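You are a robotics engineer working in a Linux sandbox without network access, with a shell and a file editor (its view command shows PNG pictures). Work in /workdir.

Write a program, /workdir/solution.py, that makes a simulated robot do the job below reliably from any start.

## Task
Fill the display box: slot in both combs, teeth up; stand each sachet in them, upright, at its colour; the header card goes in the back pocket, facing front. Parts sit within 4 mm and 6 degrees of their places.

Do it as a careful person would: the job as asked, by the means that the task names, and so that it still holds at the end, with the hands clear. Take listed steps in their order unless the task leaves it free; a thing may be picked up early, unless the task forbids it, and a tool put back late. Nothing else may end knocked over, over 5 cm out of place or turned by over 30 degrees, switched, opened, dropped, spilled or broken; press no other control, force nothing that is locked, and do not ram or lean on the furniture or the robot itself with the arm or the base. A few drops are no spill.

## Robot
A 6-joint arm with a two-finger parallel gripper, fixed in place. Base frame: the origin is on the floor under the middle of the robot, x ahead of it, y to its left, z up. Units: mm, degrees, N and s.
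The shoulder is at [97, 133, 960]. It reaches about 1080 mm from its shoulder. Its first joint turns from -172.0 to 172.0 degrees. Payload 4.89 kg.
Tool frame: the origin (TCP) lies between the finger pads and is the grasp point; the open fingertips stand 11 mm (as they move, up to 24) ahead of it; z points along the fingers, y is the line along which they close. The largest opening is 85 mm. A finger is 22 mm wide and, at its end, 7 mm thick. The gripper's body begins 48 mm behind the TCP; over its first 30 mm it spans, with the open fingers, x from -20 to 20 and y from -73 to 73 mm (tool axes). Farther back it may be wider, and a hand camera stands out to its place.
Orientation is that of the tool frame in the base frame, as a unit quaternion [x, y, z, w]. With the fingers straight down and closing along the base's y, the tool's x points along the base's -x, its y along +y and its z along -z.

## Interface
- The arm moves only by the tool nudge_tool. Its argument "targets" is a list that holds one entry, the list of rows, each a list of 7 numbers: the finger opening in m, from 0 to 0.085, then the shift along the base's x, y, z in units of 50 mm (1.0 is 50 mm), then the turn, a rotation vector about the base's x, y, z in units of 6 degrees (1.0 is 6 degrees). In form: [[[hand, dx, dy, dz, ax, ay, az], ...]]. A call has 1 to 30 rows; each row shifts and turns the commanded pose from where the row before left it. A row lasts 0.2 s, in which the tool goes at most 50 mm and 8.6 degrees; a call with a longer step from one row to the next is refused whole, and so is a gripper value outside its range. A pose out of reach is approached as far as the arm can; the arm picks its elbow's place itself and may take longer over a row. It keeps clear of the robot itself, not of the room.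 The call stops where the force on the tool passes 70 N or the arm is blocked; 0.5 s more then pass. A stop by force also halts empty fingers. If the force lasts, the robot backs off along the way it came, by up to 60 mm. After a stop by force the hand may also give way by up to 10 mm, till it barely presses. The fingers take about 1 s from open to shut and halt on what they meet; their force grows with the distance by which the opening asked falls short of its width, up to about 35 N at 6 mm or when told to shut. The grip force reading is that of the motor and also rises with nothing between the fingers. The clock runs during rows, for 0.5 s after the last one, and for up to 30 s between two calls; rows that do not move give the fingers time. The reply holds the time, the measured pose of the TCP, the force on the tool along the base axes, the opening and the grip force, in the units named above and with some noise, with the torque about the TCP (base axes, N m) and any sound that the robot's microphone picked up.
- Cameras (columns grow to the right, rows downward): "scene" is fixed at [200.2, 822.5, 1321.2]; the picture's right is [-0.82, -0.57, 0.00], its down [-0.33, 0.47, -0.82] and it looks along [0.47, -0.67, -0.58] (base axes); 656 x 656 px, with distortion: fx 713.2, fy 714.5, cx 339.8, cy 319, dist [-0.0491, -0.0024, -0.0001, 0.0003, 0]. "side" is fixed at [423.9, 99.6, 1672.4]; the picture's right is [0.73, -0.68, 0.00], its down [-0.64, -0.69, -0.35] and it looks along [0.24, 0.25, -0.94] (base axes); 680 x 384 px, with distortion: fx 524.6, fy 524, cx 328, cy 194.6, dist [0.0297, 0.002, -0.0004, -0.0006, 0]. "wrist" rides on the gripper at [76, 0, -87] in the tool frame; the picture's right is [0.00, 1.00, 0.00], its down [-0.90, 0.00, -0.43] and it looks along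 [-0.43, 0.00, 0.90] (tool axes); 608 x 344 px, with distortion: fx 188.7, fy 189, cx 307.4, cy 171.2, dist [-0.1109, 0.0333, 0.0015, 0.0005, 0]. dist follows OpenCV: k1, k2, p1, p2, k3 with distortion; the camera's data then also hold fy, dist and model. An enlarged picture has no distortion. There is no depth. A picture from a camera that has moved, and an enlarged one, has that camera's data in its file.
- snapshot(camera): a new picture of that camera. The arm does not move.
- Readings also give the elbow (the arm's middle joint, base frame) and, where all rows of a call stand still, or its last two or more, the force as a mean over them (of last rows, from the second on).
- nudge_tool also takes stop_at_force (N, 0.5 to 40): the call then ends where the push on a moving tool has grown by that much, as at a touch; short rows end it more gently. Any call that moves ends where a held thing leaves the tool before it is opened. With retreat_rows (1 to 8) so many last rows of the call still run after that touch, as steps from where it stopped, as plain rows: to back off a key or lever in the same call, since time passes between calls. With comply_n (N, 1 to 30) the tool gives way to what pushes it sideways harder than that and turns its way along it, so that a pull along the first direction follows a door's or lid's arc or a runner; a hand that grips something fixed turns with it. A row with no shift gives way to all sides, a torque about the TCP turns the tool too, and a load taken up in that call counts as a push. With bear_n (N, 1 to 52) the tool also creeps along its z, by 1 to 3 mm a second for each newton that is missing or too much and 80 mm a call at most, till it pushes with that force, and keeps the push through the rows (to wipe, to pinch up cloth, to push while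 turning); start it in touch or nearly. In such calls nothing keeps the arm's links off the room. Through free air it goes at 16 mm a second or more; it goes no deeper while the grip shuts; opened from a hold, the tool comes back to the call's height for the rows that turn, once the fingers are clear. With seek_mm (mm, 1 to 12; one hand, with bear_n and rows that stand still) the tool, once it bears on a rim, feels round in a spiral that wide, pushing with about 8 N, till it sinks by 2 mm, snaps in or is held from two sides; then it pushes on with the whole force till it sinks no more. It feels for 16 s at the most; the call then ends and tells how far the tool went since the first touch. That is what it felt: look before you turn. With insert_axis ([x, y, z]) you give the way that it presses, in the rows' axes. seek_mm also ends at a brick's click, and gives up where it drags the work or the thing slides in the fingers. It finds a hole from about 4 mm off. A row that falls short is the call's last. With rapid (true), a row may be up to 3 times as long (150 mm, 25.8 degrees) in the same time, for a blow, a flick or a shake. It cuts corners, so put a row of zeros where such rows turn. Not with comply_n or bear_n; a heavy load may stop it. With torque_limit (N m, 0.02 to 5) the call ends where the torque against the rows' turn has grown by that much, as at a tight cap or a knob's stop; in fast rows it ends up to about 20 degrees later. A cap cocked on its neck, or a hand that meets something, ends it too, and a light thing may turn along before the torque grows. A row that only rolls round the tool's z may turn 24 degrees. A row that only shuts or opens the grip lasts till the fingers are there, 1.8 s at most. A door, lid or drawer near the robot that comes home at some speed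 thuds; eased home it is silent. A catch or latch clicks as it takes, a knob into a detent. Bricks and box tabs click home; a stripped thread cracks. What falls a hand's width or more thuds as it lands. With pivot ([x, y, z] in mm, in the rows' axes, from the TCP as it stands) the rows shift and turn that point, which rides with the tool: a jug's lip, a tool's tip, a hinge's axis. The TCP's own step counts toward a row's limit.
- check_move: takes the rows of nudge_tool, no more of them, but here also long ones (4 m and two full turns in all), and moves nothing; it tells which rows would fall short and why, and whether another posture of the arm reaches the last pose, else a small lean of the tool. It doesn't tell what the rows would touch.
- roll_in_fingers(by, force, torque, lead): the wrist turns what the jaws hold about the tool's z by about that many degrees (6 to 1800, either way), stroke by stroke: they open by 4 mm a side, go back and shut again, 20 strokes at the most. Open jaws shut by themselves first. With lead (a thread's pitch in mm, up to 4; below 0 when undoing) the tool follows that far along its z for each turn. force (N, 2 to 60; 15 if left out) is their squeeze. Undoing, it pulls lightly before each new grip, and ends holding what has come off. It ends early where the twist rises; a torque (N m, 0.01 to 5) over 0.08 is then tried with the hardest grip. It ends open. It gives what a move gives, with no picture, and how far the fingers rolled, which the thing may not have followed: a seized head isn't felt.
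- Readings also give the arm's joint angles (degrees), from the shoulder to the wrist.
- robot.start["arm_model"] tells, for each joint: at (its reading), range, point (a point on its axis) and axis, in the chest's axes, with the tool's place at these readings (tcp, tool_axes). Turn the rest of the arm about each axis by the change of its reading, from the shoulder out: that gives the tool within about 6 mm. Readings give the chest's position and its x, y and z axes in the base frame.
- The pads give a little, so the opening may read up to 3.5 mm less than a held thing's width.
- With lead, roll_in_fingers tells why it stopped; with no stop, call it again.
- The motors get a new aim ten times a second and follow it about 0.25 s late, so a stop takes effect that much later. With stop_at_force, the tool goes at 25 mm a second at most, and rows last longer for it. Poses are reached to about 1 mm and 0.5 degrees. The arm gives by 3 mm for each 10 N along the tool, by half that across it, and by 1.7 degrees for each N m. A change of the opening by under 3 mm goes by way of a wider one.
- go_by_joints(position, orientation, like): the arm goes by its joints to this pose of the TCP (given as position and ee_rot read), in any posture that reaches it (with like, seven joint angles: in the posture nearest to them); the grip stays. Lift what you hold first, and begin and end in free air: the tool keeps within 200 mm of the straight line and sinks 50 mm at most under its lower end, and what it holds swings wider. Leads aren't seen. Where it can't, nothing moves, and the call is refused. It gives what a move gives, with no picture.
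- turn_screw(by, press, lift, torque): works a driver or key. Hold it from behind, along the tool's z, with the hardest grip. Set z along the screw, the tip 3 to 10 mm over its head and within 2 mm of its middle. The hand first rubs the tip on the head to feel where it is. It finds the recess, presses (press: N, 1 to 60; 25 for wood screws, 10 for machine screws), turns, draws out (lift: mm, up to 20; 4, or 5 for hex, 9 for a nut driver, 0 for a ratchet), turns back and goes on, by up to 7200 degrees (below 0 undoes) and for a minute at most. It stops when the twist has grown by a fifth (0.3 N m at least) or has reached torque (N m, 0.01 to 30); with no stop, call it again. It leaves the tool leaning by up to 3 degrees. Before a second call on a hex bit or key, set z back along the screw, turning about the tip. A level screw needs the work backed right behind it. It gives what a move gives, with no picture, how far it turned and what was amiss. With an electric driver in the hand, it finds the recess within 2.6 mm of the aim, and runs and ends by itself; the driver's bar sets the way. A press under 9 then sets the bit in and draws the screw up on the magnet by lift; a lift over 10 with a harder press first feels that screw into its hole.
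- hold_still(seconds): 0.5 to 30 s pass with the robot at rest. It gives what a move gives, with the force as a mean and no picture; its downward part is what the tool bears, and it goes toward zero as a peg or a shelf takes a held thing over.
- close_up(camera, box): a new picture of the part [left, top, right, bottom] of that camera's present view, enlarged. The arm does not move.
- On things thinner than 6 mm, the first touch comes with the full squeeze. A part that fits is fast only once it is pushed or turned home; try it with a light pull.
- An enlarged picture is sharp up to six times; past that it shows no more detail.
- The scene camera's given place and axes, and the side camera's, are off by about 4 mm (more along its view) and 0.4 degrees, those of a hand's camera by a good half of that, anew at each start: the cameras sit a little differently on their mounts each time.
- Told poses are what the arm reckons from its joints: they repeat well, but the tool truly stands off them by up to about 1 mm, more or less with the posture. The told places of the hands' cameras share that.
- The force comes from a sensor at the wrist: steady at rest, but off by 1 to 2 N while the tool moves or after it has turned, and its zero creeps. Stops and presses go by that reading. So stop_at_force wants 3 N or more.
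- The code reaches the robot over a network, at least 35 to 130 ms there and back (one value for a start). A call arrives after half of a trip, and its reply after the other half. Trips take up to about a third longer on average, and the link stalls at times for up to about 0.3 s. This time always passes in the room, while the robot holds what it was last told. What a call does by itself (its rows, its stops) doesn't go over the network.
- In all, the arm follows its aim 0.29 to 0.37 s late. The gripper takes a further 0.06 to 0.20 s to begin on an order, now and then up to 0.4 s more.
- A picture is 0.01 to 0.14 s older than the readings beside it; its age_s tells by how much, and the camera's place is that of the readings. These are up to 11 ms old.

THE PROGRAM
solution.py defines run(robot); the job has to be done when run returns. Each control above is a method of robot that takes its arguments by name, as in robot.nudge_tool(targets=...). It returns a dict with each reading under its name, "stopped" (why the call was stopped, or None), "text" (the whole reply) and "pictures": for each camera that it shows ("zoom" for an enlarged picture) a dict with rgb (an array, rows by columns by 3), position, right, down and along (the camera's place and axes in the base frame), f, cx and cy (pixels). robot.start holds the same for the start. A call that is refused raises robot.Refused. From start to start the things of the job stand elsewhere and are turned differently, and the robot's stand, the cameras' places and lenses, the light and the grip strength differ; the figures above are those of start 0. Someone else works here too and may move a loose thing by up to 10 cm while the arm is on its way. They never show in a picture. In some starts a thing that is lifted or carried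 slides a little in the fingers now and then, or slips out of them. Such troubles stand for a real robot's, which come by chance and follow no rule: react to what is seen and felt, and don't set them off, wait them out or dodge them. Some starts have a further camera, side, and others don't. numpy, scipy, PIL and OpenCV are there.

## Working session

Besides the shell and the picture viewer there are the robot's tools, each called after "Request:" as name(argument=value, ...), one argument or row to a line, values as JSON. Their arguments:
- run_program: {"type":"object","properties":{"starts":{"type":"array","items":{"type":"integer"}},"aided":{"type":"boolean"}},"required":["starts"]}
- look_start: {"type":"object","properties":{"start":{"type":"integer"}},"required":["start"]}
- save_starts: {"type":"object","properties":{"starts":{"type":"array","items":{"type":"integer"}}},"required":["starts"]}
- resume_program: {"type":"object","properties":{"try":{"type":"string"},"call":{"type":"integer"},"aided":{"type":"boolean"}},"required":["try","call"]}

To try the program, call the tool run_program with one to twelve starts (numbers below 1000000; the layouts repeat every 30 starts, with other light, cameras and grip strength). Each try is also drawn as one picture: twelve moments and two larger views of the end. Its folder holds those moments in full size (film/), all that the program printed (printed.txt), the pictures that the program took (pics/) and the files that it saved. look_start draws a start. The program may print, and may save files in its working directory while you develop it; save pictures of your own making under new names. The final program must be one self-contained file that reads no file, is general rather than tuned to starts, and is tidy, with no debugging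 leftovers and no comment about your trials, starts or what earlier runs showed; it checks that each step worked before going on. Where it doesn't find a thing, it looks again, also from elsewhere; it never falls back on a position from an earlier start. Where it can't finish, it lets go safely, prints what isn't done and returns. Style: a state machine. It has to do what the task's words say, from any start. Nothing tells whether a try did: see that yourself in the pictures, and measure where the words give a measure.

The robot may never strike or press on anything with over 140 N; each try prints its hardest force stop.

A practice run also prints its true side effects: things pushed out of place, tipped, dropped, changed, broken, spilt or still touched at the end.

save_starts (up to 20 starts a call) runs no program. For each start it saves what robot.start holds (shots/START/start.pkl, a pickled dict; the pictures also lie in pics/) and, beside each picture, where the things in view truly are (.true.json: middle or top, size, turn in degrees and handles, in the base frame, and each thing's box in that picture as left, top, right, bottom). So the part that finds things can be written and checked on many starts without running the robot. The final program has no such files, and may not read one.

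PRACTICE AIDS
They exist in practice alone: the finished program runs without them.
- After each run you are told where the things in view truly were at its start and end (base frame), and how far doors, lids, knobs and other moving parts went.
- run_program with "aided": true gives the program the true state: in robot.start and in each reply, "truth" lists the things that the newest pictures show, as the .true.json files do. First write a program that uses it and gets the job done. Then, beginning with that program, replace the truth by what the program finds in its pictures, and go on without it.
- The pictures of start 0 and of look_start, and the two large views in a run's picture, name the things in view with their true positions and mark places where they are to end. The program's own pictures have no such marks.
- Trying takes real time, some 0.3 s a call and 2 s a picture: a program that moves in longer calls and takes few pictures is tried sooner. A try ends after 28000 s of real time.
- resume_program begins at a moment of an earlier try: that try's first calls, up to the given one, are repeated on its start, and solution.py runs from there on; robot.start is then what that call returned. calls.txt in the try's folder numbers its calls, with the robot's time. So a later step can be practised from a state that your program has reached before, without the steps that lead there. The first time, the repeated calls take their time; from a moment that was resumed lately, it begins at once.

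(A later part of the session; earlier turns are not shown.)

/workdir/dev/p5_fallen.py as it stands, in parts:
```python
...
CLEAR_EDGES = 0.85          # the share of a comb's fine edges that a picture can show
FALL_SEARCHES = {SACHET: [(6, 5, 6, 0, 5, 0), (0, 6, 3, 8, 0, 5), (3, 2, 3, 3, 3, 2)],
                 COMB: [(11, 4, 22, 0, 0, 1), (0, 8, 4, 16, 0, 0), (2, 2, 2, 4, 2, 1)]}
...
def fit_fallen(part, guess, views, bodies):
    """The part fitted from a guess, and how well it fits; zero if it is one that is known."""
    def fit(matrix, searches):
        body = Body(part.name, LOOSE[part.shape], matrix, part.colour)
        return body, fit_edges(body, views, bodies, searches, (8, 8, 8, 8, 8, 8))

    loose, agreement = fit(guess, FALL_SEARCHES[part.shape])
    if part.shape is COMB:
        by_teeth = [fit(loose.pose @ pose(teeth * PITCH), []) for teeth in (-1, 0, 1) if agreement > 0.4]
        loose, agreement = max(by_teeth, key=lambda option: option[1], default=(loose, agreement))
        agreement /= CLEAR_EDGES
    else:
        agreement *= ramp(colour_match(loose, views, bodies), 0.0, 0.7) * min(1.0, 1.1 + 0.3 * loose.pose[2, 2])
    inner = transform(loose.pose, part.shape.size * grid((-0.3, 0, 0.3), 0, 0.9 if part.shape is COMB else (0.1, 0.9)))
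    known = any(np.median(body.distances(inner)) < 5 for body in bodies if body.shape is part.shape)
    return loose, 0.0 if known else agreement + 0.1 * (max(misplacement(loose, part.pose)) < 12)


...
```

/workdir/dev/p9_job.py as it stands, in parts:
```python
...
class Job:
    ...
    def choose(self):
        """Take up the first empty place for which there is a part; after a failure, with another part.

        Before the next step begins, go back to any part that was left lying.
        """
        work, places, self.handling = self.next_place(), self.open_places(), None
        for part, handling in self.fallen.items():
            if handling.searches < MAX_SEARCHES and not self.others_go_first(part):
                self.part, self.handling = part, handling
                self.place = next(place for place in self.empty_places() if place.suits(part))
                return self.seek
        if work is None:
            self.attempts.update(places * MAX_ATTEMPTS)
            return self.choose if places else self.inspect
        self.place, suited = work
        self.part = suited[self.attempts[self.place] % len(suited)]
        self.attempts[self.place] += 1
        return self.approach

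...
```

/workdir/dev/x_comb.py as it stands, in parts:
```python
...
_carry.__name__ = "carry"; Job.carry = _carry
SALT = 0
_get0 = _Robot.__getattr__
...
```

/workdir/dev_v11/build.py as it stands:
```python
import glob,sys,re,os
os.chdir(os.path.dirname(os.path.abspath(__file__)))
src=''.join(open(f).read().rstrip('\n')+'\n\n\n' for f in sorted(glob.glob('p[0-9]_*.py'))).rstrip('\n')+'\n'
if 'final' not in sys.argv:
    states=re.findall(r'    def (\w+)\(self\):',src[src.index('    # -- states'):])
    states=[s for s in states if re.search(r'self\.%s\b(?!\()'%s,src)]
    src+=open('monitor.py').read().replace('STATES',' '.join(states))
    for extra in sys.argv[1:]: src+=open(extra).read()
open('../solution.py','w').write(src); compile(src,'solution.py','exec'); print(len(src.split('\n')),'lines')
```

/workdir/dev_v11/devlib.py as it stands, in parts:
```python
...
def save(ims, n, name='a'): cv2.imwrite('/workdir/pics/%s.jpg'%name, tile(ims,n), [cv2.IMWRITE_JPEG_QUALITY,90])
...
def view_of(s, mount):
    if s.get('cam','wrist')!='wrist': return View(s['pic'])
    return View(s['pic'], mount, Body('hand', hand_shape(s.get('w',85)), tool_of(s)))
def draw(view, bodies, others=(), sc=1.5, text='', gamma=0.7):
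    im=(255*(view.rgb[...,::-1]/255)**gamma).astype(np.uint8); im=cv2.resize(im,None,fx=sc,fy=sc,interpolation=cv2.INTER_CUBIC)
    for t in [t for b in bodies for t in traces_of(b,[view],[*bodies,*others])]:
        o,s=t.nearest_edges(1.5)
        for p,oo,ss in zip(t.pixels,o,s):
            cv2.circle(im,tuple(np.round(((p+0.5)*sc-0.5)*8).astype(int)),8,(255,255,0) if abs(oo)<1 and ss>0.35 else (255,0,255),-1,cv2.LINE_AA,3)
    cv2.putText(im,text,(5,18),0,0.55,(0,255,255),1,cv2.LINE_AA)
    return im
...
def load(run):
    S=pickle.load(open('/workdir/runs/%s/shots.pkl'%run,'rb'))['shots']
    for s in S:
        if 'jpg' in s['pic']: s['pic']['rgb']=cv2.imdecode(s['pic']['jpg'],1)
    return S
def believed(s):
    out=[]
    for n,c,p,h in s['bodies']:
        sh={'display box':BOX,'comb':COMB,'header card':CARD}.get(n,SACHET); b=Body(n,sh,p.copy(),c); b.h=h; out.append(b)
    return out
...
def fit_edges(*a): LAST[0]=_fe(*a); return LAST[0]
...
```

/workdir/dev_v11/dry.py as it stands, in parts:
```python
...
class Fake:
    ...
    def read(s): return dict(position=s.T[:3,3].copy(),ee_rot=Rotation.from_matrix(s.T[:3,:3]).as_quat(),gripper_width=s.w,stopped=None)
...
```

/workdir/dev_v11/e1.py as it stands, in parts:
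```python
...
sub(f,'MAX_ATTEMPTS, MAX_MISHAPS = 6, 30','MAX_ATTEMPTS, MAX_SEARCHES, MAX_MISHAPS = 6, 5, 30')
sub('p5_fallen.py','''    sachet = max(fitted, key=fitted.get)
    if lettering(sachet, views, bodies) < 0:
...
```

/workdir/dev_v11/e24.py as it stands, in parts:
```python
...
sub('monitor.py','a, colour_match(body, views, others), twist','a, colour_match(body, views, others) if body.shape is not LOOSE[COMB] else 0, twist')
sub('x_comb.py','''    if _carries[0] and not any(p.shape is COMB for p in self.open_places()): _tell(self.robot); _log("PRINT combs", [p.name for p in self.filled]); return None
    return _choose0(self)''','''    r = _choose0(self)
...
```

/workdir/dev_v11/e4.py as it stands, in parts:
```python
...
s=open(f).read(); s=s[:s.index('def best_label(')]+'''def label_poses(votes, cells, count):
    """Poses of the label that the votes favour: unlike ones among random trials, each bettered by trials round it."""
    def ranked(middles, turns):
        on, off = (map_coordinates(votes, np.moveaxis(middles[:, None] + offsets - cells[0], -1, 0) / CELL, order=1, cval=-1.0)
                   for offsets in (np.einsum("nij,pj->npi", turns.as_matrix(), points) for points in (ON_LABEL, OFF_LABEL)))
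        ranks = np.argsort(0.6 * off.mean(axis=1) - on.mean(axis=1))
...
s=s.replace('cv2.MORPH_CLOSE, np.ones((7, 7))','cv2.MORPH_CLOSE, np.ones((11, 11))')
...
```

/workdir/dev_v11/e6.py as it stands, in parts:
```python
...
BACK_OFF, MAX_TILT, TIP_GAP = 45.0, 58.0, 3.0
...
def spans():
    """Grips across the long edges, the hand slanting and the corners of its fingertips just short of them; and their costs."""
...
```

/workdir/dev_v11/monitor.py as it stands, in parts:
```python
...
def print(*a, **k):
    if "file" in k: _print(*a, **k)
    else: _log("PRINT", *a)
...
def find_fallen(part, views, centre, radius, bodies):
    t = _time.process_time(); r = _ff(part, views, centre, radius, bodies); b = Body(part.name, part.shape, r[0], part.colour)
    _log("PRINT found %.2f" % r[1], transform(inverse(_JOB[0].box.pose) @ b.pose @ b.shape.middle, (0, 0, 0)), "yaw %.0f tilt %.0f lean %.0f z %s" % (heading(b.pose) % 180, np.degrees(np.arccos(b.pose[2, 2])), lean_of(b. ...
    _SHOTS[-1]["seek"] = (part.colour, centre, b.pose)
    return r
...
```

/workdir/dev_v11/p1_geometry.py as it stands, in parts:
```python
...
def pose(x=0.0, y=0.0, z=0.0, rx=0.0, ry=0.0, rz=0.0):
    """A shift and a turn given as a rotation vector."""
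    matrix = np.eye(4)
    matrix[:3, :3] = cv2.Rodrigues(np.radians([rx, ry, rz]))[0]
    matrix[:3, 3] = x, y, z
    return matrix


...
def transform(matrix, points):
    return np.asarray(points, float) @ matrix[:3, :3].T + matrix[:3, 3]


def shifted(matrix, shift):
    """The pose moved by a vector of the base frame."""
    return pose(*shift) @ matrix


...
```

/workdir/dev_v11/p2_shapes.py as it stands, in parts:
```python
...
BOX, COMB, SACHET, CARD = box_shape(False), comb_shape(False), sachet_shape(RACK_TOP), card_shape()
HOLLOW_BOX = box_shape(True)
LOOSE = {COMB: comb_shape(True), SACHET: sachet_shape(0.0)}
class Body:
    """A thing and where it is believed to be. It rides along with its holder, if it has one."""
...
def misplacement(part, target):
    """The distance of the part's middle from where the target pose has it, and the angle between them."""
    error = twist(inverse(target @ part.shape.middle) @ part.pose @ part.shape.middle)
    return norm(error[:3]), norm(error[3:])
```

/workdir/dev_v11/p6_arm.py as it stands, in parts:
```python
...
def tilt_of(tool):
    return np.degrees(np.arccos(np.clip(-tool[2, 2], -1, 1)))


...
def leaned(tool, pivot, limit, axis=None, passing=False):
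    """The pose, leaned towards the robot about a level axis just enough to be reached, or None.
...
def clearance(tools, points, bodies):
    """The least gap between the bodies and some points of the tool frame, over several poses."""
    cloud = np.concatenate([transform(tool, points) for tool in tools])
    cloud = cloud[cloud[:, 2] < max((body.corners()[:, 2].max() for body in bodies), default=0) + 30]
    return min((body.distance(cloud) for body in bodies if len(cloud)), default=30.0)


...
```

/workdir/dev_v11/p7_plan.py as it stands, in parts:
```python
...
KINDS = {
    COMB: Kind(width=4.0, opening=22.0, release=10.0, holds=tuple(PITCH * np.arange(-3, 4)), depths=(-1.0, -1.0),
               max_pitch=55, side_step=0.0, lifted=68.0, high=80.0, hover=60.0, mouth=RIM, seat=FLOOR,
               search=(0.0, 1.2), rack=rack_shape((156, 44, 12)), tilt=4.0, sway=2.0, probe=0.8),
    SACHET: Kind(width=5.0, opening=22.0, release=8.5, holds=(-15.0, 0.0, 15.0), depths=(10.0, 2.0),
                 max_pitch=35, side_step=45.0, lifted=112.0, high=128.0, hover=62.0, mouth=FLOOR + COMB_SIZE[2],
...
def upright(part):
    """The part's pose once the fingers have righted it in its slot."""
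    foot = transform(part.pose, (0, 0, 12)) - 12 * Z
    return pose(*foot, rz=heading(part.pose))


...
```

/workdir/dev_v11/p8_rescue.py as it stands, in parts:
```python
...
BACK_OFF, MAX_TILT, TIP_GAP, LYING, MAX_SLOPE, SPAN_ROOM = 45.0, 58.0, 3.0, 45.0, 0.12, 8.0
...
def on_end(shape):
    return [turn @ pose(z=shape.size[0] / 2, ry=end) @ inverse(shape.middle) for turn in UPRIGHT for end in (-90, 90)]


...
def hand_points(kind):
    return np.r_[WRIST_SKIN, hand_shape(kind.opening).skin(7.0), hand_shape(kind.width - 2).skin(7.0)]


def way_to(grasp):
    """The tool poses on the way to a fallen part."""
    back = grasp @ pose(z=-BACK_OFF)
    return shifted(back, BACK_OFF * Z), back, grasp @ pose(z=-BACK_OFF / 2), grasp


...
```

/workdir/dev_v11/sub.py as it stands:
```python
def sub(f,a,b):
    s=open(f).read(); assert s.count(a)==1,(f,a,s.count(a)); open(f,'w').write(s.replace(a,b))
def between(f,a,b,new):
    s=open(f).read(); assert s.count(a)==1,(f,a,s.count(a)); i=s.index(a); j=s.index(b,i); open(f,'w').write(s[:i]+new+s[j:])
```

```bash
cd /workdir/dev; cat > t69.py <<'E'
from devlib import *
S=load('043_start4'); i=[k for k,s in enumerate(S) if 'seek' in s][1]
V=[view_of(s,s['mount']) for s in S[i-3:i+1]]; B=believed(S[i])
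O=[b for b in B if not (b.shape is COMB and abs(b.pose[2,0])>0.9)]
b=Body('comb',LOOSE[COMB],S[i]['seek'][2],'white')
for v in V: print(fit_edges(Body('c',b.shape,b.pose.copy()),[v],O,[],(8,)*6))
save([draw(v,[b],O,sc=1.0) for v in V],2)
# start 3
S=load('043_start3'); idx=[k for k,s in enumerate(S) if 'seek' in s]; print(idx)
i=idx[2]; B=believed(S[i]); part=Body('comb',COMB,S[i]['seek'][2],'white'); box=B[0]
st=[s for s in S if s['tag'].startswith('approach')][0]; slots=[upright(b) for b in believed(st) if b.shape is COMB]
others=[b for b in B[1:] if b.shape is not COMB or b.h=='box']
racks=[Body('rack',KINDS[COMB].rack,s) for s in slots]+[Body('rack',KINDS[b.shape].rack,upright(b)) for b in others if b.h is None]
others+= [Body('box',HOLLOW_BOX,box.pose)]+racks
span=50; kind=replace(KINDS[COMB],width=42,opening=50,release=50,feel=10.0); hand=hand_points(kind)
n=0
for grip,cost in spans(COMB,span):
    g=part.pose@grip
    if abs(g[2,1])<MAX_SLOPE:
        tools=way_to(g); reach=all(leaned(t,t[:3,3],0) is not None for t in [*tools,shifted(g,90*Z)])
        cl={b.name:round(clearance(tools,hand,[b]),1) for b in others}; w=min(cl,key=cl.get)
        st=[]
        if reach and cl[w]>0:
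            for slot,stance in itertools.product(slots,on_end(COMB)):
                t=slot@stance@grip
                if tilt_of(t)<=MAX_TILT:
                    c2={b.name:round(clearance([t],hand,[b]),1) for b in others}; w2=min(c2,key=c2.get)
                    st.append((leaned(t,t[:3,3],0) is not None,w2,c2[w2],round(transform(t,hand)[:,2].min()-720)))
            print(grip[:3,3],'tilt %.0f'%tilt_of(g),w,cl[w],st); n+=1
        else: n+=0; print('  no',grip[:3,3],reach,w,cl[w]) if abs(grip[0,3])<20 else None
E
python3 t69.py | cut -c1-220 | head -40
```

```text
0.4116903522359563
0.4486635828612251
0.4805838414963867
0.47899035117981964
[19, 23, 100, 107]
[-50.91  25.31  21.  ] tilt 45 green sachet 2.2 [(True, 'green sachet', np.float64(77.6), 34), (True, 'green sachet', np.float64(0.0), 34), (True, 'green sachet', np.float64(46.6), 34), (True, 'green sachet', np.float64(
[-54.89  26.14  21.  ] tilt 35 green sachet 2.1 [(True, 'green sachet', np.float64(77.6), 32), (True, 'green sachet', np.float64(0.0), 32), (True, 'green sachet', np.float64(47.1), 32), (False, 'green sachet', np.float64
[-54.89  26.14  21.  ] tilt 35 green sachet 2.1 [(True, 'green sachet', np.float64(77.6), 15), (True, 'green sachet', np.float64(0.0), 15), (True, 'green sachet', np.float64(47.1), 15), (False, 'green sachet', np.float64
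[-50.91  25.31  21.  ] tilt 45 green sachet 2.2 [(True, 'green sachet', np.float64(77.6), 34), (True, 'green sachet', np.float64(0.0), 34), (True, 'green sachet', np.float64(46.6), 34), (True, 'green sachet', np.float64(
[-22.08  25.31  21.  ] tilt 45 box 4.9 [(True, 'rack', 30.0, 63), (True, 'green sachet', np.float64(11.9), 63), (True, 'rack', 30.0, 63), (True, 'green sachet', np.float64(8.2), 63)]
[-26.06  26.14  21.  ] tilt 35 box 5.6 [(True, 'rack', 30.0, 61), (True, 'green sachet', np.float64(3.8), 61), (True, 'rack', 30.0, 61), (False, 'green sachet', np.float64(2.1), 61)]
[-26.06  26.14  21.  ] tilt 35 box 5.6 [(True, 'green sachet', np.float64(77.5), 43), (True, 'green sachet', np.float64(3.8), 43), (True, 'green sachet', np.float64(46.8), 43), (False, 'green sachet', np.float64(2.1), 43
[-22.08  25.31  21.  ] tilt 45 box 4.9 [(True, 'rack', 30.0, 63), (True, 'green sachet', np.float64(11.9), 63), (True, 'rack', 30.0, 63), (True, 'green sachet', np.float64(8.2), 63)]
  no [  6.75 -25.31  21.  ] False box 2.4
  no [  2.78 -26.14  21.  ] False box 5.6
  no [ -2.78 -26.14  21.  ] False rack 9.3
  no [ -6.75 -25.31  21.  ] False green sachet 2.4
  no [ -6.75 -25.31  21.  ] False green sachet 2.4
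  no [ -2.78 -26.14  21.  ] False rack 9.3
  no [  2.78 -26.14  21.  ] False box 5.6
  no [  6.75 -25.31  21.  ] False box 2.4
[ 6.75 25.31 21.  ] tilt 45 box 2.8 [(True, 'box', 30.0, 92), (True, 'box', 30.0, 92), (True, 'box', 30.0, 92), (True, 'green sachet', np.float64(28.6), 92)]
[ 2.78 26.14 21.  ] tilt 35 box 3.5 [(True, 'box', 30.0, 89), (True, 'green sachet', np.float64(28.7), 89), (True, 'box', 30.0, 89), (False, 'green sachet', np.float64(22.3), 89)]
[-2.78 26.14 21.  ] tilt 35 green sachet 4.6 [(True, 'rack', 30.0, 72), (True, 'green sachet', np.float64(28.7), 72), (True, 'rack', 30.0, 72), (False, 'green sachet', np.float64(22.3), 72)]
  no [-6.75 25.31 21.  ] True green sachet 0.0
  no [-6.75 25.31 21.  ] True green sachet 0.0
[-2.78 26.14 21.  ] tilt 35 green sachet 4.6 [(True, 'box', 30.0, 89), (True, 'green sachet', np.float64(28.7), 89), (True, 'box', 30.0, 89), (False, 'green sachet', np.float64(22.3), 89)]
[ 2.78 26.14 21.  ] tilt 35 box 3.5 [(True, 'rack', 30.0, 72), (True, 'green sachet', np.float64(28.7), 72), (True, 'rack', 30.0, 72), (False, 'green sachet', np.float64(22.3), 72)]
[ 6.75 25.31 21.  ] tilt 45 box 2.8 [(True, 'box', 30.0, 92), (True, 'box', 30.0, 92), (True, 'box', 30.0, 92), (True, 'green sachet', np.float64(28.6), 92)]
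[35.59 25.31 21.  ] tilt 45 box 0.7 [(True, 'red sachet', 30.0, 121), (True, 'red sachet', 30.0, 121), (True, 'red sachet', 30.0, 121), (True, 'red sachet', 30.0, 121)]
[31.61 26.14 21.  ] tilt 35 box 1.6 [(True, 'red sachet', 30.0, 118), (True, 'red sachet', 30.0, 118), (True, 'red sachet', 30.0, 118), (False, 'red sachet', 30.0, 118)]
[26.06 26.14 21.  ] tilt 35 box 5.3 [(True, 'green sachet', np.float64(77.5), 43), (True, 'green sachet', np.float64(3.8), 43), (True, 'green sachet', np.float64(46.8), 43), (False, 'green sachet', np.float64(2.1), 43)]
[22.08 25.31 21.  ] tilt 45 green sachet 1.1 [(True, 'rack', 30.0, 63), (True, 'green sachet', np.float64(11.9), 63), (True, 'rack', 30.0, 63), (True, 'green sachet', np.float64(8.2), 63)]
[22.08 25.31 21.  ] tilt 45 green sachet 1.1 [(True, 'rack', 30.0, 63), (True, 'green sachet', np.float64(11.9), 63), (True, 'rack', 30.0, 63), (True, 'green sachet', np.float64(8.2), 63)]
[26.06 26.14 21.  ] tilt 35 box 5.3 [(True, 'rack', 30.0, 61), (True, 'green sachet', np.float64(3.8), 61), (True, 'rack', 30.0, 61), (False, 'green sachet', np.float64(2.1), 61)]
[31.61 26.14 21.  ] tilt 35 box 1.6 [(True, 'box', 30.0, 101), (True, 'box', 30.0, 101), (True, 'box', 30.0, 101), (False, 'box', 30.0, 101)]
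[35.59 25.31 21.  ] tilt 45 box 0.7 [(True, 'red sachet', 30.0, 121), (True, 'red sachet', 30.0, 121), (True, 'red sachet', 30.0, 121), (True, 'red sachet', 30.0, 121)]
[60.44 26.14 21.  ] tilt 35 box 1.0 [(True, 'red sachet', 30.0, 147), (True, 'red sachet', 30.0, 147), (True, 'red sachet', 30.0, 147), (False, 'red sachet', 30.0, 147)]
[54.89 26.14 21.  ] tilt 35 box 3.3 [(True, 'green sachet', np.float64(77.6), 15), (True, 'green sachet', np.float64(0.0), 15), (True, 'green sachet', np.float64(47.1), 15), (False, 'green sachet', np.float64(0.0), 15)]
[50.91 25.31 21.  ] tilt 45 box 3.1 [(True, 'green sachet', np.float64(77.6), 34), (True, 'green sachet', np.float64(0.0), 34), (True, 'green sachet', np.float64(46.6), 34), (True, 'green sachet', np.float64(0.0), 34)]
```

View /workdir/pics/a.jpg

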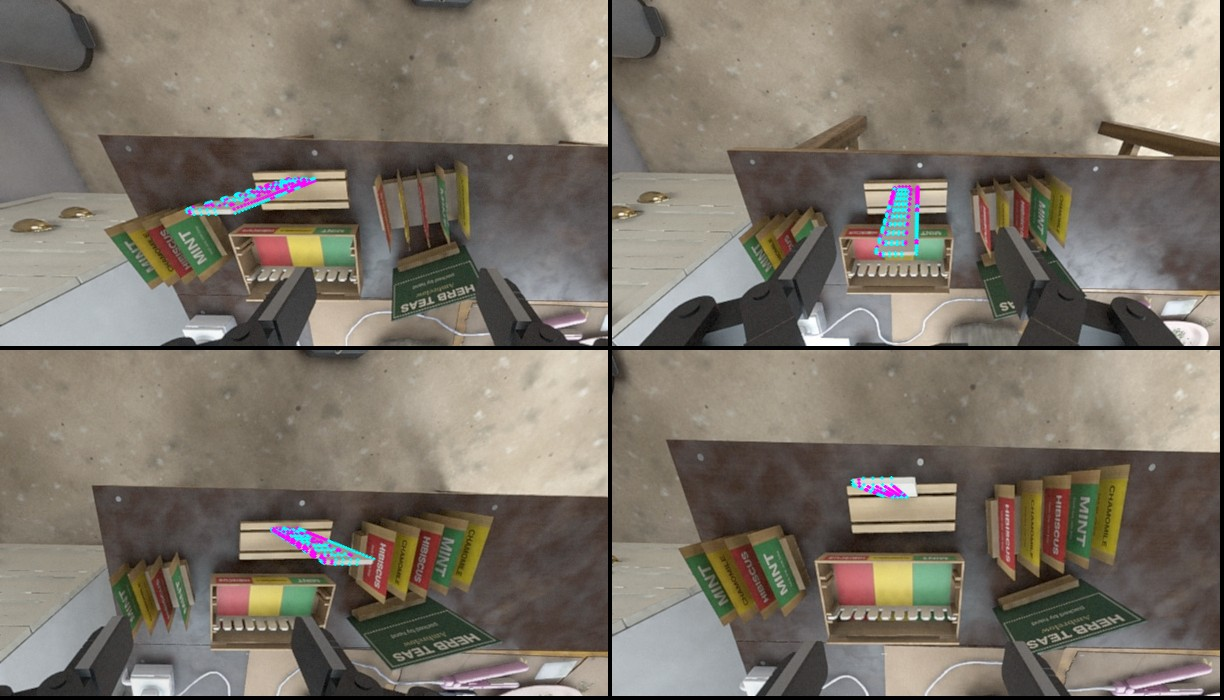

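```bash
cd /workdir/dev; python3 - <<'E'
from sub import *
sub('p5_fallen.py','''agreement + 0.1 * (max(misplacement(loose, part.pose)) < 12)''','''agreement + AS_BELIEVED[part.shape] * (max(misplacement(loose, part.pose)) < 12)''')
sub('p5_fallen.py','''FALL_SEARCHES = {''','''AS_BELIEVED = {SACHET: 0.1, COMB: 0.25}     # the credit for being where it was left
FALL_SEARCHES = {''')
s=open('x_comb.py').read().replace("SALT = 0","SALT = 0 ")
open('x_comb.py','w').write(s)
E
python3 build.py x_comb.py; cat x_drop.py | head -40; cat rep4.py
```

```text
2030 lines

# ---- experiment: let sachets fall on their way
DROP_AT = (2, 5, 7)
_dropped, _carries, _armed = set(), [0], [None]
_carry0 = Job.carry
def _carry(self):
    if self.part.shape is SACHET and self.place not in _dropped:
        _dropped.add(self.place); _carries[0] += 1
        if _carries[0] - 1 in DROP_AT:
            _armed[0] = np.random.default_rng(int(abs(self.box.pose[0, 3]) * 1000) + _carries[0]).uniform(0.0, 0.85)
    return _carry0(self)
_carry.__name__ = "carry"; Job.carry = _carry
_get0 = _Robot.__getattr__
def _get(s, name):
    call = _get0(s, name)
    def wrapped_call(**k):
        if name == "nudge_tool" and _armed[0] is not None:
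            rows = np.array(k["targets"][0]); at = int(_armed[0] * len(rows)); _armed[0] = None
            rows[at:, 0] = 0.010; _log("PRINT dropped at row", at, "of", len(rows))
            call(targets=[rows[:at + 3].tolist()])
            out = dict(call(targets=[[[0.0] + [0.0] * 6] * 3])); out["stopped"] = "the held thing left the tool"
            seen = {}
            for cam in ("scene", "wrist"):
                for t in s.r.snapshot(camera=cam)["truth"]:
                    if t["name"].endswith(" sachet") and (t.get("tilt", 9) > 6 or min(abs(t["centre"][2] - 764), abs(t["centre"][2] - 776)) > 1): seen[tuple(t["centre"])] = t
            for t in seen.values(): _log("FALLEN", {k: v for k, v in t.items() if k != "box"})
            return out
        return call(**k)
    return wrapped_call
_Robot.__getattr__ = _get
import sys,glob,re
for f in sorted(glob.glob('/workdir/runs/%s_start*/log.txt'%sys.argv[1])):
    out=[]
    for l in open(f):
        l=l.strip()
        if l.startswith('PRINT found'):
            m=re.match(r'PRINT found (\S+) \[(.*?)\] yaw (\S+) tilt (\S+) lean (\S+) z \[(.*?)\] (?:err \[(.*?)\])?',l)
            e=max(abs(float(x)) for x in m.group(7).split()) if m.group(7) else -1
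            out.append('F%s(t%s l%s z%s e%.0f)'%(m.group(1)[:3],m.group(4),m.group(5),'-'.join('%d'%(float(x)-720) for x in m.group(6).split()),e))
        elif l.startswith('PRINT rescue'): out.append('R'+(re.sub(r'.*open (\d+).*tilt (\S+).*',r'\1@\2',l) if 'open' in l else 'none'))
        elif l.startswith('PRINT dropped'): out.append('\n    DROP')
        elif l.startswith('PRINT shallow'): out.append('\n    SH'+l.split()[-1])
        elif l.startswith('STATE release'): out.append('rel')
        elif l.startswith('PRINT') and 'no room' not in l and 'left the tool' not in l and 'Not done' not in l and 'filled' not in l:
            out.append(re.sub(r'PRINT |the |green |yellow |red |sachet | in fingers| on way in','',l)[:34].replace(' ','_'))
        elif l.startswith('TRUE'): out.append(l[:8])
        elif 'Traceback' in l: out.append('TRACEBACK')
    print(f.split('/')[3][9:],re.sub(r'(\S+)( \1)+',r'\1*',' '.join(out)))
```

Request:
run_program(
  starts=[4,16,17,18,19,20,21,22],
  aided=true,
)

```text
start 4: the program ran to its end; ended at 179 s after 96 calls; force stops 0; side effects: none; picture: runs/044_start4/film.png
truly, at the start (base frame, mm): display box middle [824.0, 370.0, 748.0], turned -44.0 degrees; card comb middle [705.0, 274.0, 745.0], turned -43.0 degrees; card comb middle [729.0, 300.0, 745.0], turned -43.0 degrees; mint sachet middle [898.0, 223.0, 764.0], turned 56.0 degrees; mint sachet middle [557.0, 454.0, 764.0], turned 56.0 degrees; mint sachet middle [976.0, 172.0, 764.0], turned 56.0 degrees; chamomile sachet middle [608.0, 420.0, 764.0], turned 56.0 degrees; chamomile sachet middle [950.0, 189.0, 764.0], turned 56.0 degrees; chamomile sachet middle [531.0, 472.0, 764.0], turned 56.0 degrees; hibiscus sachet middle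 [924.0, 206.0, 764.0], turned 56.0 degrees; hibiscus sachet middle [583.0, 437.0, 764.0], turned 56.0 degrees; hibiscus sachet middle [634.0, 402.0, 764.0], turned 56.0 degrees; header card middle [653.0, 539.0, 791.0], turned -22.0 degrees
truly, at the end (base frame, mm): display box middle [821.0, 371.0, 748.0], turned -44.0 degrees; card comb middle [839.0, 390.0, 745.0], turned -44.0 degrees; card comb middle [797.0, 347.0, 745.0], turned 137.0 degrees; mint sachet middle [898.0, 223.0, 764.0], turned 56.0 degrees; mint sachet middle [557.0, 454.0, 764.0], turned 56.0 degrees; mint sachet middle [976.0, 172.0, 764.0], turned 56.0 degrees; chamomile sachet middle [608.0, 420.0, 764.0], turned 56.0 degrees; chamomile sachet middle [950.0, 189.0, 764.0], turned 56.0 degrees; chamomile sachet middle [531.0, 472.0, 764.0], turned 56.0 degrees; hibiscus sachet middle [924.0, 206.0, 764.0], turned 56.0 degrees; hibiscus sachet middle [583.0, 437.0, 764.0], turned 56.0 degrees; hibiscus sachet middle [634.0, 402.0, 764.0], turned 56.0 degrees; header card middle [653.0, 539.0, 791.0], turned -22.0 degrees; comb rack middle [717.0, 287.0, 728.0], turned 47.0 degrees; sachet rack middle [937.0, 197.0, 734.0], turned -34.0 degrees; sachet rack middle [583.0, 437.0, 734.0], turned -34.0 degrees

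start 16: the program ran to its end; ended at 226 s after 124 calls; force stops 0; side effects: none; picture: runs/044_start16/film.png
truly, at the start (base frame, mm): display box middle [781.0, 460.0, 748.0], turned 148.0 degrees; card comb middle [670.0, 349.0, 745.0], turned -42.0 degrees; card comb middle [694.0, 376.0, 745.0], turned -42.0 degrees; mint sachet middle [857.0, 314.0, 764.0], turned 35.0 degrees; mint sachet middle [493.0, 595.0, 764.0], turned 48.0 degrees; mint sachet middle [910.0, 238.0, 764.0], turned 35.0 degrees; chamomile sachet middle [539.0, 553.0, 764.0], turned 48.0 degrees; chamomile sachet middle [892.0, 264.0, 764.0], turned 35.0 degrees; chamomile sachet middle [470.0, 616.0, 764.0], turned 48.0 degrees; hibiscus sachet middle [874.0, 289.0, 764.0], turned 35.0 degrees; hibiscus sachet middle [516.0, 574.0, 764.0], turned 48.0 degrees; hibiscus sachet middle [562.0, 533.0, 764.0], turned 48.0 degrees; header card middle [627.0, 606.0, 791.0], turned -40.0 degrees; sachet rack middle [516.0, 574.0, 734.0], turned -42.0 degrees; comb rack middle [682.0, 362.0, 728.0], turned 48.0 degrees
truly, at the end (base frame, mm): display box middle [778.0, 462.0, 748.0], turned 148.0 degrees; card comb middle [764.0, 440.0, 745.0], turned -32.0 degrees; card comb middle [796.0, 490.0, 745.0], turned -32.0 degrees; mint sachet middle [857.0, 314.0, 764.0], turned 35.0 degrees; mint sachet middle [493.0, 595.0, 764.0], turned 48.0 degrees; mint sachet middle [910.0, 238.0, 764.0], turned 35.0 degrees; chamomile sachet middle [539.0, 553.0, 764.0], turned 48.0 degrees; chamomile sachet middle [892.0, 264.0, 764.0], turned 35.0 degrees; chamomile sachet middle [470.0, 616.0, 764.0], turned 48.0 degrees; hibiscus sachet middle [874.0, 289.0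, 764.0], turned 35.0 degrees; hibiscus sachet middle [516.0, 574.0, 764.0], turned 48.0 degrees; hibiscus sachet middle [562.0, 533.0, 764.0], turned 48.0 degrees; header card middle [627.0, 606.0, 791.0], turned -40.0 degrees; crimping iron cord middle [843.0, 646.0, 729.0]; comb rack middle [682.0, 362.0, 728.0], turned 48.0 degrees; card rack middle [626.0, 605.0, 733.0], turned 50.0 degrees

start 17: the program ran to its end; ended at 178 s after 99 calls; force stops 0; side effects: none; picture: runs/044_start17/film.png
truly, at the start (base frame, mm): display box middle [693.0, 382.0, 748.0], turned -45.0 degrees; card comb middle [581.0, 284.0, 745.0], turned -54.0 degrees; card comb middle [610.0, 305.0, 745.0], turned -54.0 degrees; mint sachet middle [770.0, 235.0, 764.0], turned 61.0 degrees; mint sachet middle [468.0, 497.0, 764.0], turned 65.0 degrees; mint sachet middle [852.0, 190.0, 764.0], turned 61.0 degrees; chamomile sachet middle [524.0, 471.0, 764.0], turned 65.0 degrees; chamomile sachet middle [825.0, 205.0, 764.0], turned 61.0 degrees; chamomile sachet middle [440.0, 511.0, 764.0], turned 65.0 degrees; hibiscus sachet middle [798.0, 220.0, 764.0], turned 61.0 degrees; hibiscus sachet middle [496.0, 484.0, 764.0], turned 65.0 degrees; hibiscus sachet middle [552.0, 457.0, 764.0], turned 65.0 degrees; header card middle [557.0, 594.0, 791.0], turned -51.0 degrees; sachet rack middle [496.0, 484.0, 734.0], turned -25.0 degrees; card rack middle [556.0, 593.0, 733.0], turned 39.0 degrees; comb rack middle [596.0, 295.0, 728.0], turned 36.0 degrees
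truly, at the end (base frame, mm): display box middle [691.0, 385.0, 748.0], turned -45.0 degrees; card comb middle [667.0, 361.0, 745.0], turned -45.0 degrees; card comb middle [710.0, 403.0, 745.0], turned 135.0 degrees; mint sachet middle [770.0, 235.0, 764.0], turned 61.0 degrees; mint sachet middle [468.0, 497.0, 764.0], turned 65.0 degrees; mint sachet middle [852.0, 190.0, 764.0], turned 61.0 degrees; chamomile sachet middle [524.0, 471.0, 764.0], turned 65.0 degrees; chamomile sachet middle [825.0, 205.0, 764.0], turned 61.0 degrees; chamomile sachet middle [440.0, 511.0, 764.0], turned 65.0 degrees; hibiscus sachet middle [798.0, 220.0, 764.0], turned 61.0 degrees; hibiscus sachet middle [496.0, 484.0, 764.0], turned 65.0 degrees; hibiscus sachet middle [552.0, 457.0, 764.0], turned 65.0 degrees; header card middle [557.0, 594.0, 791.0], turned -51.0 degrees; comb rack middle [596.0, 295.0, 728.0], turned 36.0 degrees; sachet rack middle [811.0, 212.0, 734.0], turned -29.0 degrees; sachet rack middle [496.0, 484.0, 734.0], turned -25.0 degrees

start 18: the program ran to its end; ended at 185 s after 95 calls; force stops 0; side effects: none; picture: runs/044_start18/film.png
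truly, at the start (base frame, mm): display box middle [799.0, 488.0, 748.0], turned -45.0 degrees; card comb middle [697.0, 371.0, 745.0], turned -34.0 degrees; card comb middle [718.0, 401.0, 745.0], turned -34.0 degrees; mint sachet middle [851.0, 299.0, 764.0], turned 52.0 degrees; mint sachet middle [541.0, 646.0, 764.0], turned 36.0 degrees; mint sachet middle [925.0, 242.0, 764.0], turned 52.0 degrees; chamomile sachet middle [578.0, 596.0, 764.0], turned 36.0 degrees; chamomile sachet middle [900.0, 261.0, 764.0], turned 52.0 degrees; chamomile sachet middle [523.0, 672.0, 764.0], turned 36.0 degrees; hibiscus sachet middle [876.0, 280.0, 764.0], turned 52.0 degrees; hibiscus sachet middle [560.0, 621.0, 764.0], turned 36.0 degrees; hibiscus sachet middle [596.0, 571.0, 764.0], turned 36.0 degrees; header card middle [687.0, 681.0, 791.0], turned -50.0 degrees; sachet rack middle [560.0, 621.0, 734.0], turned -54.0 degrees
truly, at the end (base frame, mm): display box middle [796.0, 491.0, 748.0], turned -45.0 degrees; card comb middle [815.0, 509.0, 745.0], turned -45.0 degrees; card comb middle [772.0, 466.0, 745.0], turned 135.0 degrees; mint sachet middle [851.0, 299.0, 764.0], turned 52.0 degrees; mint sachet middle [541.0, 646.0, 764.0], turned 36.0 degrees; mint sachet middle [925.0, 242.0, 764.0], turned 52.0 degrees; chamomile sachet middle [578.0, 596.0, 764.0], turned 36.0 degrees; chamomile sachet middle [900.0, 261.0, 764.0], turned 52.0 degrees; chamomile sachet middle [523.0, 672.0, 764.0], turned 36.0 degrees; hibiscus sachet middle [876.0, 280.0, 764.0], turned 52.0 degrees; hibiscus sachet middle [560.0, 621.0, 764.0], turned 36.0 degrees; hibiscus sachet middle [596.0, 571.0, 764.0], turned 36.0 degrees; header card middle [687.0, 681.0, 791.0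], turned -50.0 degrees; comb rack middle [707.0, 385.0, 728.0], turned 55.0 degrees; sachet rack middle [888.0, 271.0, 734.0], turned -38.0 degrees; crimping iron cord middle [879.0, 681.0, 729.0]

start 19: the program ran to its end; ended at 177 s after 95 calls; force stops 0; side effects: none; picture: runs/044_start19/film.png
truly, at the start (base frame, mm): display box middle [748.0, 440.0, 748.0], turned -40.0 degrees; card comb middle [584.0, 370.0, 745.0], turned -44.0 degrees; card comb middle [609.0, 396.0, 745.0], turned -44.0 degrees; mint sachet middle [874.0, 341.0, 764.0], turned 19.0 degrees; mint sachet middle [530.0, 620.0, 764.0], turned 28.0 degrees; mint sachet middle [904.0, 253.0, 764.0], turned 19.0 degrees; chamomile sachet middle [560.0, 565.0, 764.0], turned 28.0 degrees; chamomile sachet middle [894.0, 282.0, 764.0], turned 19.0 degrees; chamomile sachet middle [516.0, 647.0, 764.0], turned 28.0 degrees; hibiscus sachet middle [884.0, 311.0, 764.0], turned 19.0 degrees; hibiscus sachet middle [545.0, 593.0, 764.0], turned 28.0 degrees; hibiscus sachet middle [574.0, 538.0, 764.0], turned 28.0 degrees; header card middle [651.0, 648.0, 791.0], turned -40.0 degrees
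truly, at the end (base frame, mm): display box middle [747.0, 442.0, 748.0], turned -41.0 degrees; card comb middle [725.0, 416.0, 745.0], turned -41.0 degrees; card comb middle [764.0, 461.0, 745.0], turned 139.0 degrees; mint sachet middle [874.0, 341.0, 764.0], turned 19.0 degrees; mint sachet middle [530.0, 620.0, 764.0], turned 28.0 degrees; mint sachet middle [904.0, 253.0, 764.0], turned 19.0 degrees; chamomile sachet middle [560.0, 565.0, 764.0], turned 28.0 degrees; chamomile sachet middle [894.0, 282.0, 764.0], turned 19.0 degrees; chamomile sachet middle [516.0, 647.0, 764.0], turned 28.0 degrees; hibiscus sachet middle [884.0, 311.0, 764.0], turned 19.0 degrees; hibiscus sachet middle [545.0, 593.0, 764.0], turned 28.0 degrees; hibiscus sachet middle [574.0, 538.0, 764.0], turned 28.0 degrees; header card middle [651.0, 648.0, 791.0], turned -40.0 degrees; comb rack middle [597.0, 383.0, 728.0], turned 46.0 degrees; sachet rack middle [889.0, 297.0, 734.0], turned -71.0 degrees; card rack middle [650.0, 647.0, 733.0], turned 50.0 degrees

start 20: the program ran to its end; ended at 242 s after 115 calls; force stops 0; side effects: none; picture: runs/044_start20/film.png
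truly, at the start (base frame, mm): display box middle [862.0, 338.0, 748.0], turned -46.0 degrees; card comb middle [758.0, 236.0, 745.0], turned -40.0 degrees; card comb middle [781.0, 263.0, 745.0], turned -40.0 degrees; mint sachet middle [883.0, 154.0, 764.0], turned 54.0 degrees; mint sachet middle [612.0, 433.0, 764.0], turned 61.0 degrees; mint sachet middle [958.0, 100.0, 764.0], turned 54.0 degrees; chamomile sachet middle [666.0, 403.0, 764.0], turned 61.0 degrees; chamomile sachet middle [933.0, 118.0, 764.0], turned 54.0 degrees; chamomile sachet middle [585.0, 448.0, 764.0], turned 61.0 degrees; hibiscus sachet middle [908.0, 136.0, 764.0], turned 54.0 degrees; hibiscus sachet middle [639.0, 418.0, 764.0], turned 61.0 degrees; hibiscus sachet middle [693.0, 388.0, 764.0], turned 61.0 degrees; header card middle [691.0, 552.0, 791.0], turned -36.0 degrees
truly, at the end (base frame, mm): display box middle [865.0, 343.0, 748.0], turned -46.0 degrees; card comb middle [883.0, 361.0, 745.0], turned -46.0 degrees; card comb middle [807.0, 289.0, 741.0], turned -45.0 degrees; mint sachet middle [883.0, 154.0, 764.0], turned 54.0 degrees; mint sachet middle [612.0, 433.0, 764.0], turned 61.0 degrees; mint sachet middle [958.0, 100.0, 764.0], turned 54.0 degrees; chamomile sachet middle [666.0, 403.0, 764.0], turned 61.0 degrees; chamomile sachet middle [933.0, 118.0, 764.0], turned 54.0 degrees; chamomile sachet middle [585.0, 448.0, 764.0], turned 61.0 degrees; hibiscus sachet middle [908.0, 136.0, 764.0], turned 54.0 degrees; hibiscus sachet middle [639.0, 418.0, 764.0], turned 61.0 degrees; hibiscus sachet middle [693.0, 388.0, 764.0], turned 61.0 degrees; header card middle [691.0, 552.0, 791.0], turned -36.0 degrees; comb rack middle [769.0, 249.0, 728.0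], turned 50.0 degrees; sachet rack middle [920.0, 127.0, 734.0], turned -36.0 degrees; sachet rack middle [639.0, 418.0, 734.0], turned -29.0 degrees

start 21: the program ran to its end; ended at 182 s after 97 calls; force stops 0; side effects: none; picture: runs/044_start21/film.png
truly, at the start (base frame, mm): display box middle [841.0, 364.0, 748.0], turned -47.0 degrees; card comb middle [690.0, 299.0, 745.0], turned -56.0 degrees; card comb middle [720.0, 319.0, 745.0], turned -56.0 degrees; mint sachet middle [865.0, 178.0, 764.0], turned 57.0 degrees; mint sachet middle [602.0, 546.0, 764.0], turned 30.0 degrees; mint sachet middle [943.0, 127.0, 764.0], turned 57.0 degrees; chamomile sachet middle [633.0, 492.0, 764.0], turned 30.0 degrees; chamomile sachet middle [917.0, 144.0, 764.0], turned 57.0 degrees; chamomile sachet middle [587.0, 572.0, 764.0], turned 30.0 degrees; hibiscus sachet middle [891.0, 161.0, 764.0], turned 57.0 degrees; hibiscus sachet middle [618.0, 519.0, 764.0], turned 30.0 degrees; hibiscus sachet middle [649.0, 465.0, 764.0], turned 30.0 degrees; header card middle [742.0, 549.0, 791.0], turned -35.0 degrees
truly, at the end (base frame, mm): display box middle [840.0, 366.0, 748.0], turned -47.0 degrees; card comb middle [859.0, 383.0, 745.0], turned -47.0 degrees; card comb middle [815.0, 343.0, 745.0], turned 133.0 degrees; mint sachet middle [865.0, 178.0, 764.0], turned 57.0 degrees; mint sachet middle [602.0, 546.0, 764.0], turned 30.0 degrees; mint sachet middle [943.0, 127.0, 764.0], turned 57.0 degrees; chamomile sachet middle [633.0, 492.0, 764.0], turned 30.0 degrees; chamomile sachet middle [917.0, 144.0, 764.0], turned 57.0 degrees; chamomile sachet middle [587.0, 572.0, 764.0], turned 30.0 degrees; hibiscus sachet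 middle [891.0, 161.0, 764.0], turned 57.0 degrees; hibiscus sachet middle [618.0, 519.0, 764.0], turned 30.0 degrees; hibiscus sachet middle [649.0, 465.0, 764.0], turned 30.0 degrees; header card middle [742.0, 549.0, 791.0], turned -35.0 degrees; comb rack middle [705.0, 309.0, 728.0], turned 34.0 degrees; card rack middle [741.0, 547.0, 733.0], turned 55.0 degrees; sachet rack middle [618.0, 519.0, 734.0], turned -60.0 degrees

start 22: the program ran to its end; ended at 650 s after 378 calls; force stops 0; side effects: none; picture: runs/044_start22/film.png
truly, at the start (base frame, mm): display box middle [829.0, 400.0, 748.0], turned -45.0 degrees; card comb middle [712.0, 287.0, 745.0], turned -62.0 degrees; card comb middle [744.0, 304.0, 745.0], turned -62.0 degrees; mint sachet middle [913.0, 244.0, 764.0], turned 64.0 degrees; mint sachet middle [571.0, 468.0, 764.0], turned 34.0 degrees; mint sachet middle [997.0, 202.0, 764.0], turned 64.0 degrees; chamomile sachet middle [606.0, 417.0, 764.0], turned 34.0 degrees; chamomile sachet middle [969.0, 216.0, 764.0], turned 64.0 degrees; chamomile sachet middle [554.0, 494.0, 764.0], turned 34.0 degrees; hibiscus sachet middle [941.0, 230.0, 764.0], turned 64.0 degrees; hibiscus sachet middle [589.0, 443.0, 764.0], turned 34.0 degrees; hibiscus sachet middle [624.0, 391.0, 764.0], turned 34.0 degrees; header card middle [679.0, 554.0, 791.0], turned -38.0 degrees; comb rack middle [728.0, 295.0, 728.0], turned 28.0 degrees; sachet rack middle [589.0, 443.0, 734.0], turned -56.0 degrees
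truly, at the end (base frame, mm): display box middle [823.0, 400.0, 748.0], turned -46.0 degrees; card comb middle [841.0, 418.0, 745.0], turned -46.0 degrees; card comb middle [798.0, 376.0, 745.0], turned 134.0 degrees; mint sachet middle [913.0, 244.0, 764.0], turned 64.0 degrees; mint sachet middle [571.0, 468.0, 764.0], turned 34.0 degrees; mint sachet middle [997.0, 202.0, 764.0], turned 64.0 degrees; chamomile sachet middle [606.0, 417.0, 764.0], turned 34.0 degrees; chamomile sachet middle [969.0, 216.0, 764.0], turned 64.0 degrees; chamomile sachet middle [554.0, 494.0, 764.0], turned 34.0 degrees; hibiscus sachet middle [941.0, 230.0, 764.0], turned 64.0 degrees; hibiscus sachet middle [589.0, 443.0, 764.0], turned 34.0 degrees; hibiscus sachet middle [623.0, 391.0, 764.0], turned 34.0 degrees; header card middle [679.0, 554.0, 791.0], turned -38.0 degrees; comb rack middle [730.0, 296.0, 728.0], turned 28.0 degrees; card rack middle [678.0, 552.0, 733.0], turned 52.0 degrees; sachet rack middle [955.0, 223.0, 734.0], turned -26.0 degrees
```

```bash
cd /workdir; for s in 4 16 17 18 19 20 21 22; do echo "== $s"; grep -E "PRINT|FALLEN|Error" runs/044_start$s/log.txt | grep -v "left the tool" | sed -e "s/'size': \[207.0, 4.0, 42.0\], //" -e 's/PRINT //' -e "s/{'yaw': [-0-9.]*, //" | cut -c1-120 | awk -v s=$s '(s==20||s==22||s==16) || /found|combs|gave/' | head -40; done
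```

```text
== 4
found 0.93 [ -0.3 -44.8  48.3] yaw 135 tilt 11 lean 6 z [730. 806.] err [-0.6  0.7  0. ] yaw 0.3 tilt 11/6.0 cpu 8
combs ['back comb', 'front comb']
== 16
lift: the comb is not between the fingers
dropped at row 5 of 7
FALLEN [-0.1 25.5 25.5] yaw 0 'tilt': 0, 'foot_top_z': [724.0, 766.0]}
FALLEN [ 29.6 117.4  25.5] yaw -10 'tilt': 0, 'foot_top_z': [724.0, 766.0]}
found 0.97 [ 0.2 26.2 25.2] yaw 148 tilt 0 lean 0 z [724. 766.] err [ 0.3  0.7 -0.3] yaw -0.2 tilt 0/0.2 cpu 8
rescue open 22 at [-0.  0. 52.] tilt 0 direct cpu 10
FALLEN [ 0.1 25.5 25.4] yaw -0 'tilt': 0, 'foot_top_z': [724.0, 766.0]}
FALLEN [ -0.6 -33.9  25.4] yaw -0 'tilt': 0, 'foot_top_z': [724.0, 766.0]}
combs ['back comb', 'front comb']
== 17
found 0.86 [  -3.4 -103.1   37.6] yaw 127 tilt 0 lean 0 z [737. 779.] err [0.4 0.1 0.9] yaw -0.1 tilt 0/0.2 cpu 6
combs ['back comb', 'front comb']
== 18
found 0.86 [  2.3 -85.9  20.9] yaw 141 tilt 0 lean 0 z [720. 763.] err [-1.   0.3  0.2] yaw -0.3 tilt 0/0.3 cpu 8
combs ['back comb', 'front comb']
== 19
found 0.91 [-2.7 18.2 61.5] yaw 141 tilt 20 lean 19 z [757. 807.] err [ 0.4 -1.1  1.1] yaw 0.3 tilt 19/19.5 cpu 5
combs ['back comb', 'front comb']
== 20
dropped at row 2 of 4
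FALLEN [-0.2 25.7 24.2] yaw 0 'tilt': 0, 'foot_top_z': [724.0, 766.0]}
FALLEN [ -1.6 -74.   20.2] yaw 1 'tilt': 0, 'foot_top_z': [720.0, 762.0]}
found 0.93 [ -1.3 -70.6  21.1] yaw 135 tilt 9 lean 9 z [721. 763.] err [-0.  -3.   0.9] yaw -0.2 tilt 0/9.2 cpu 8
rescue None cpu 15
the fingers have no room at the fallen comb
rescue open 10 at [-0.  0. 52.] tilt 9 direct cpu 12
push_box: the arm fell short of its aim
found 1.20 [ -0.9 -78.4  20.7] yaw 135 tilt 0 lean 0 z [720. 762.] err [-0.2  0.3  0.4] yaw -0.2 tilt 0/0.0 cpu 3
rescue open 22 at [-0.  0. 52.] tilt 0 direct cpu 13
retrieve: the fingers met something at the comb
found 1.16 [ -0.7 -78.5  20.7] yaw 135 tilt 0 lean 0 z [720. 762.] err [-0.2  0.3  0.4] yaw -0.2 tilt 0/0.2 cpu 2
rescue None cpu 10
the fingers have no room at the fallen comb
FALLEN [-0.6 26.4 24.3] yaw 0 'tilt': 0, 'foot_top_z': [724.0, 766.0]}
FALLEN [ -0.9 -78.3  20.3] yaw 1 'tilt': 0, 'foot_top_z': [720.0, 762.0]}
combs ['back comb']
== 21
found 0.93 [-29.5 -86.6  21.1] yaw 127 tilt 0 lean 0 z [720. 763.] err [-0.5 -0.1  0.5] yaw 0.3 tilt 0/0.2 cpu 8
combs ['back comb', 'front comb']
== 22
dropped at row 3 of 5
FALLEN [-0.7 25.1 23.9] yaw 0 'tilt': 0, 'foot_top_z': [724.0, 766.0]}
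FALLEN [ -1.8 -44.2  44.9] yaw -3 'tilt': 16, 'foot_top_z': [724.0, 808.0]}
found 0.82 [ 19.8 -44.5  41.5] yaw 132 tilt 16 lean 10 z [720. 805.] err [-21.6  -0.8  -3.4] yaw -0.3 tilt 16/10.4 cpu 2
rescue open 22 at [61.  0. 40.] tilt 16 direct cpu 5
the comb caught on the way in
the comb caught on the way in
the comb caught on the way in
the comb caught on the way in
the comb caught on the way in
the comb caught on the way in
the comb caught on the way in
the comb caught on the way in
the comb caught on the way in
the comb caught on the way in
the comb caught on the way in
the comb caught on the way in
the comb caught on the way in
the comb caught on the way in
the comb caught on the way in
the comb caught on the way in
the comb caught on the way in
the front comb does not sit right
the front comb does not sit right
found 0.89 [-22.9 -32.1  48.1] yaw 134 tilt 13 lean 0 z [725. 813.] err [ 0.2 -1.1  0.9] yaw 0.4 tilt 13/0.1 cpu 1
rescue open 22 at [-0.5  0.  40.1] tilt 2 direct cpu 7
FALLEN [-0.7 24.9 23.9] yaw -0 'tilt': 0, 'foot_top_z': [724.0, 766.0]}
FALLEN [ -0.6 -35.2  23.9] yaw -0 'tilt': 0, 'foot_top_z': [724.0, 766.0]}
combs ['back comb', 'front comb']
```

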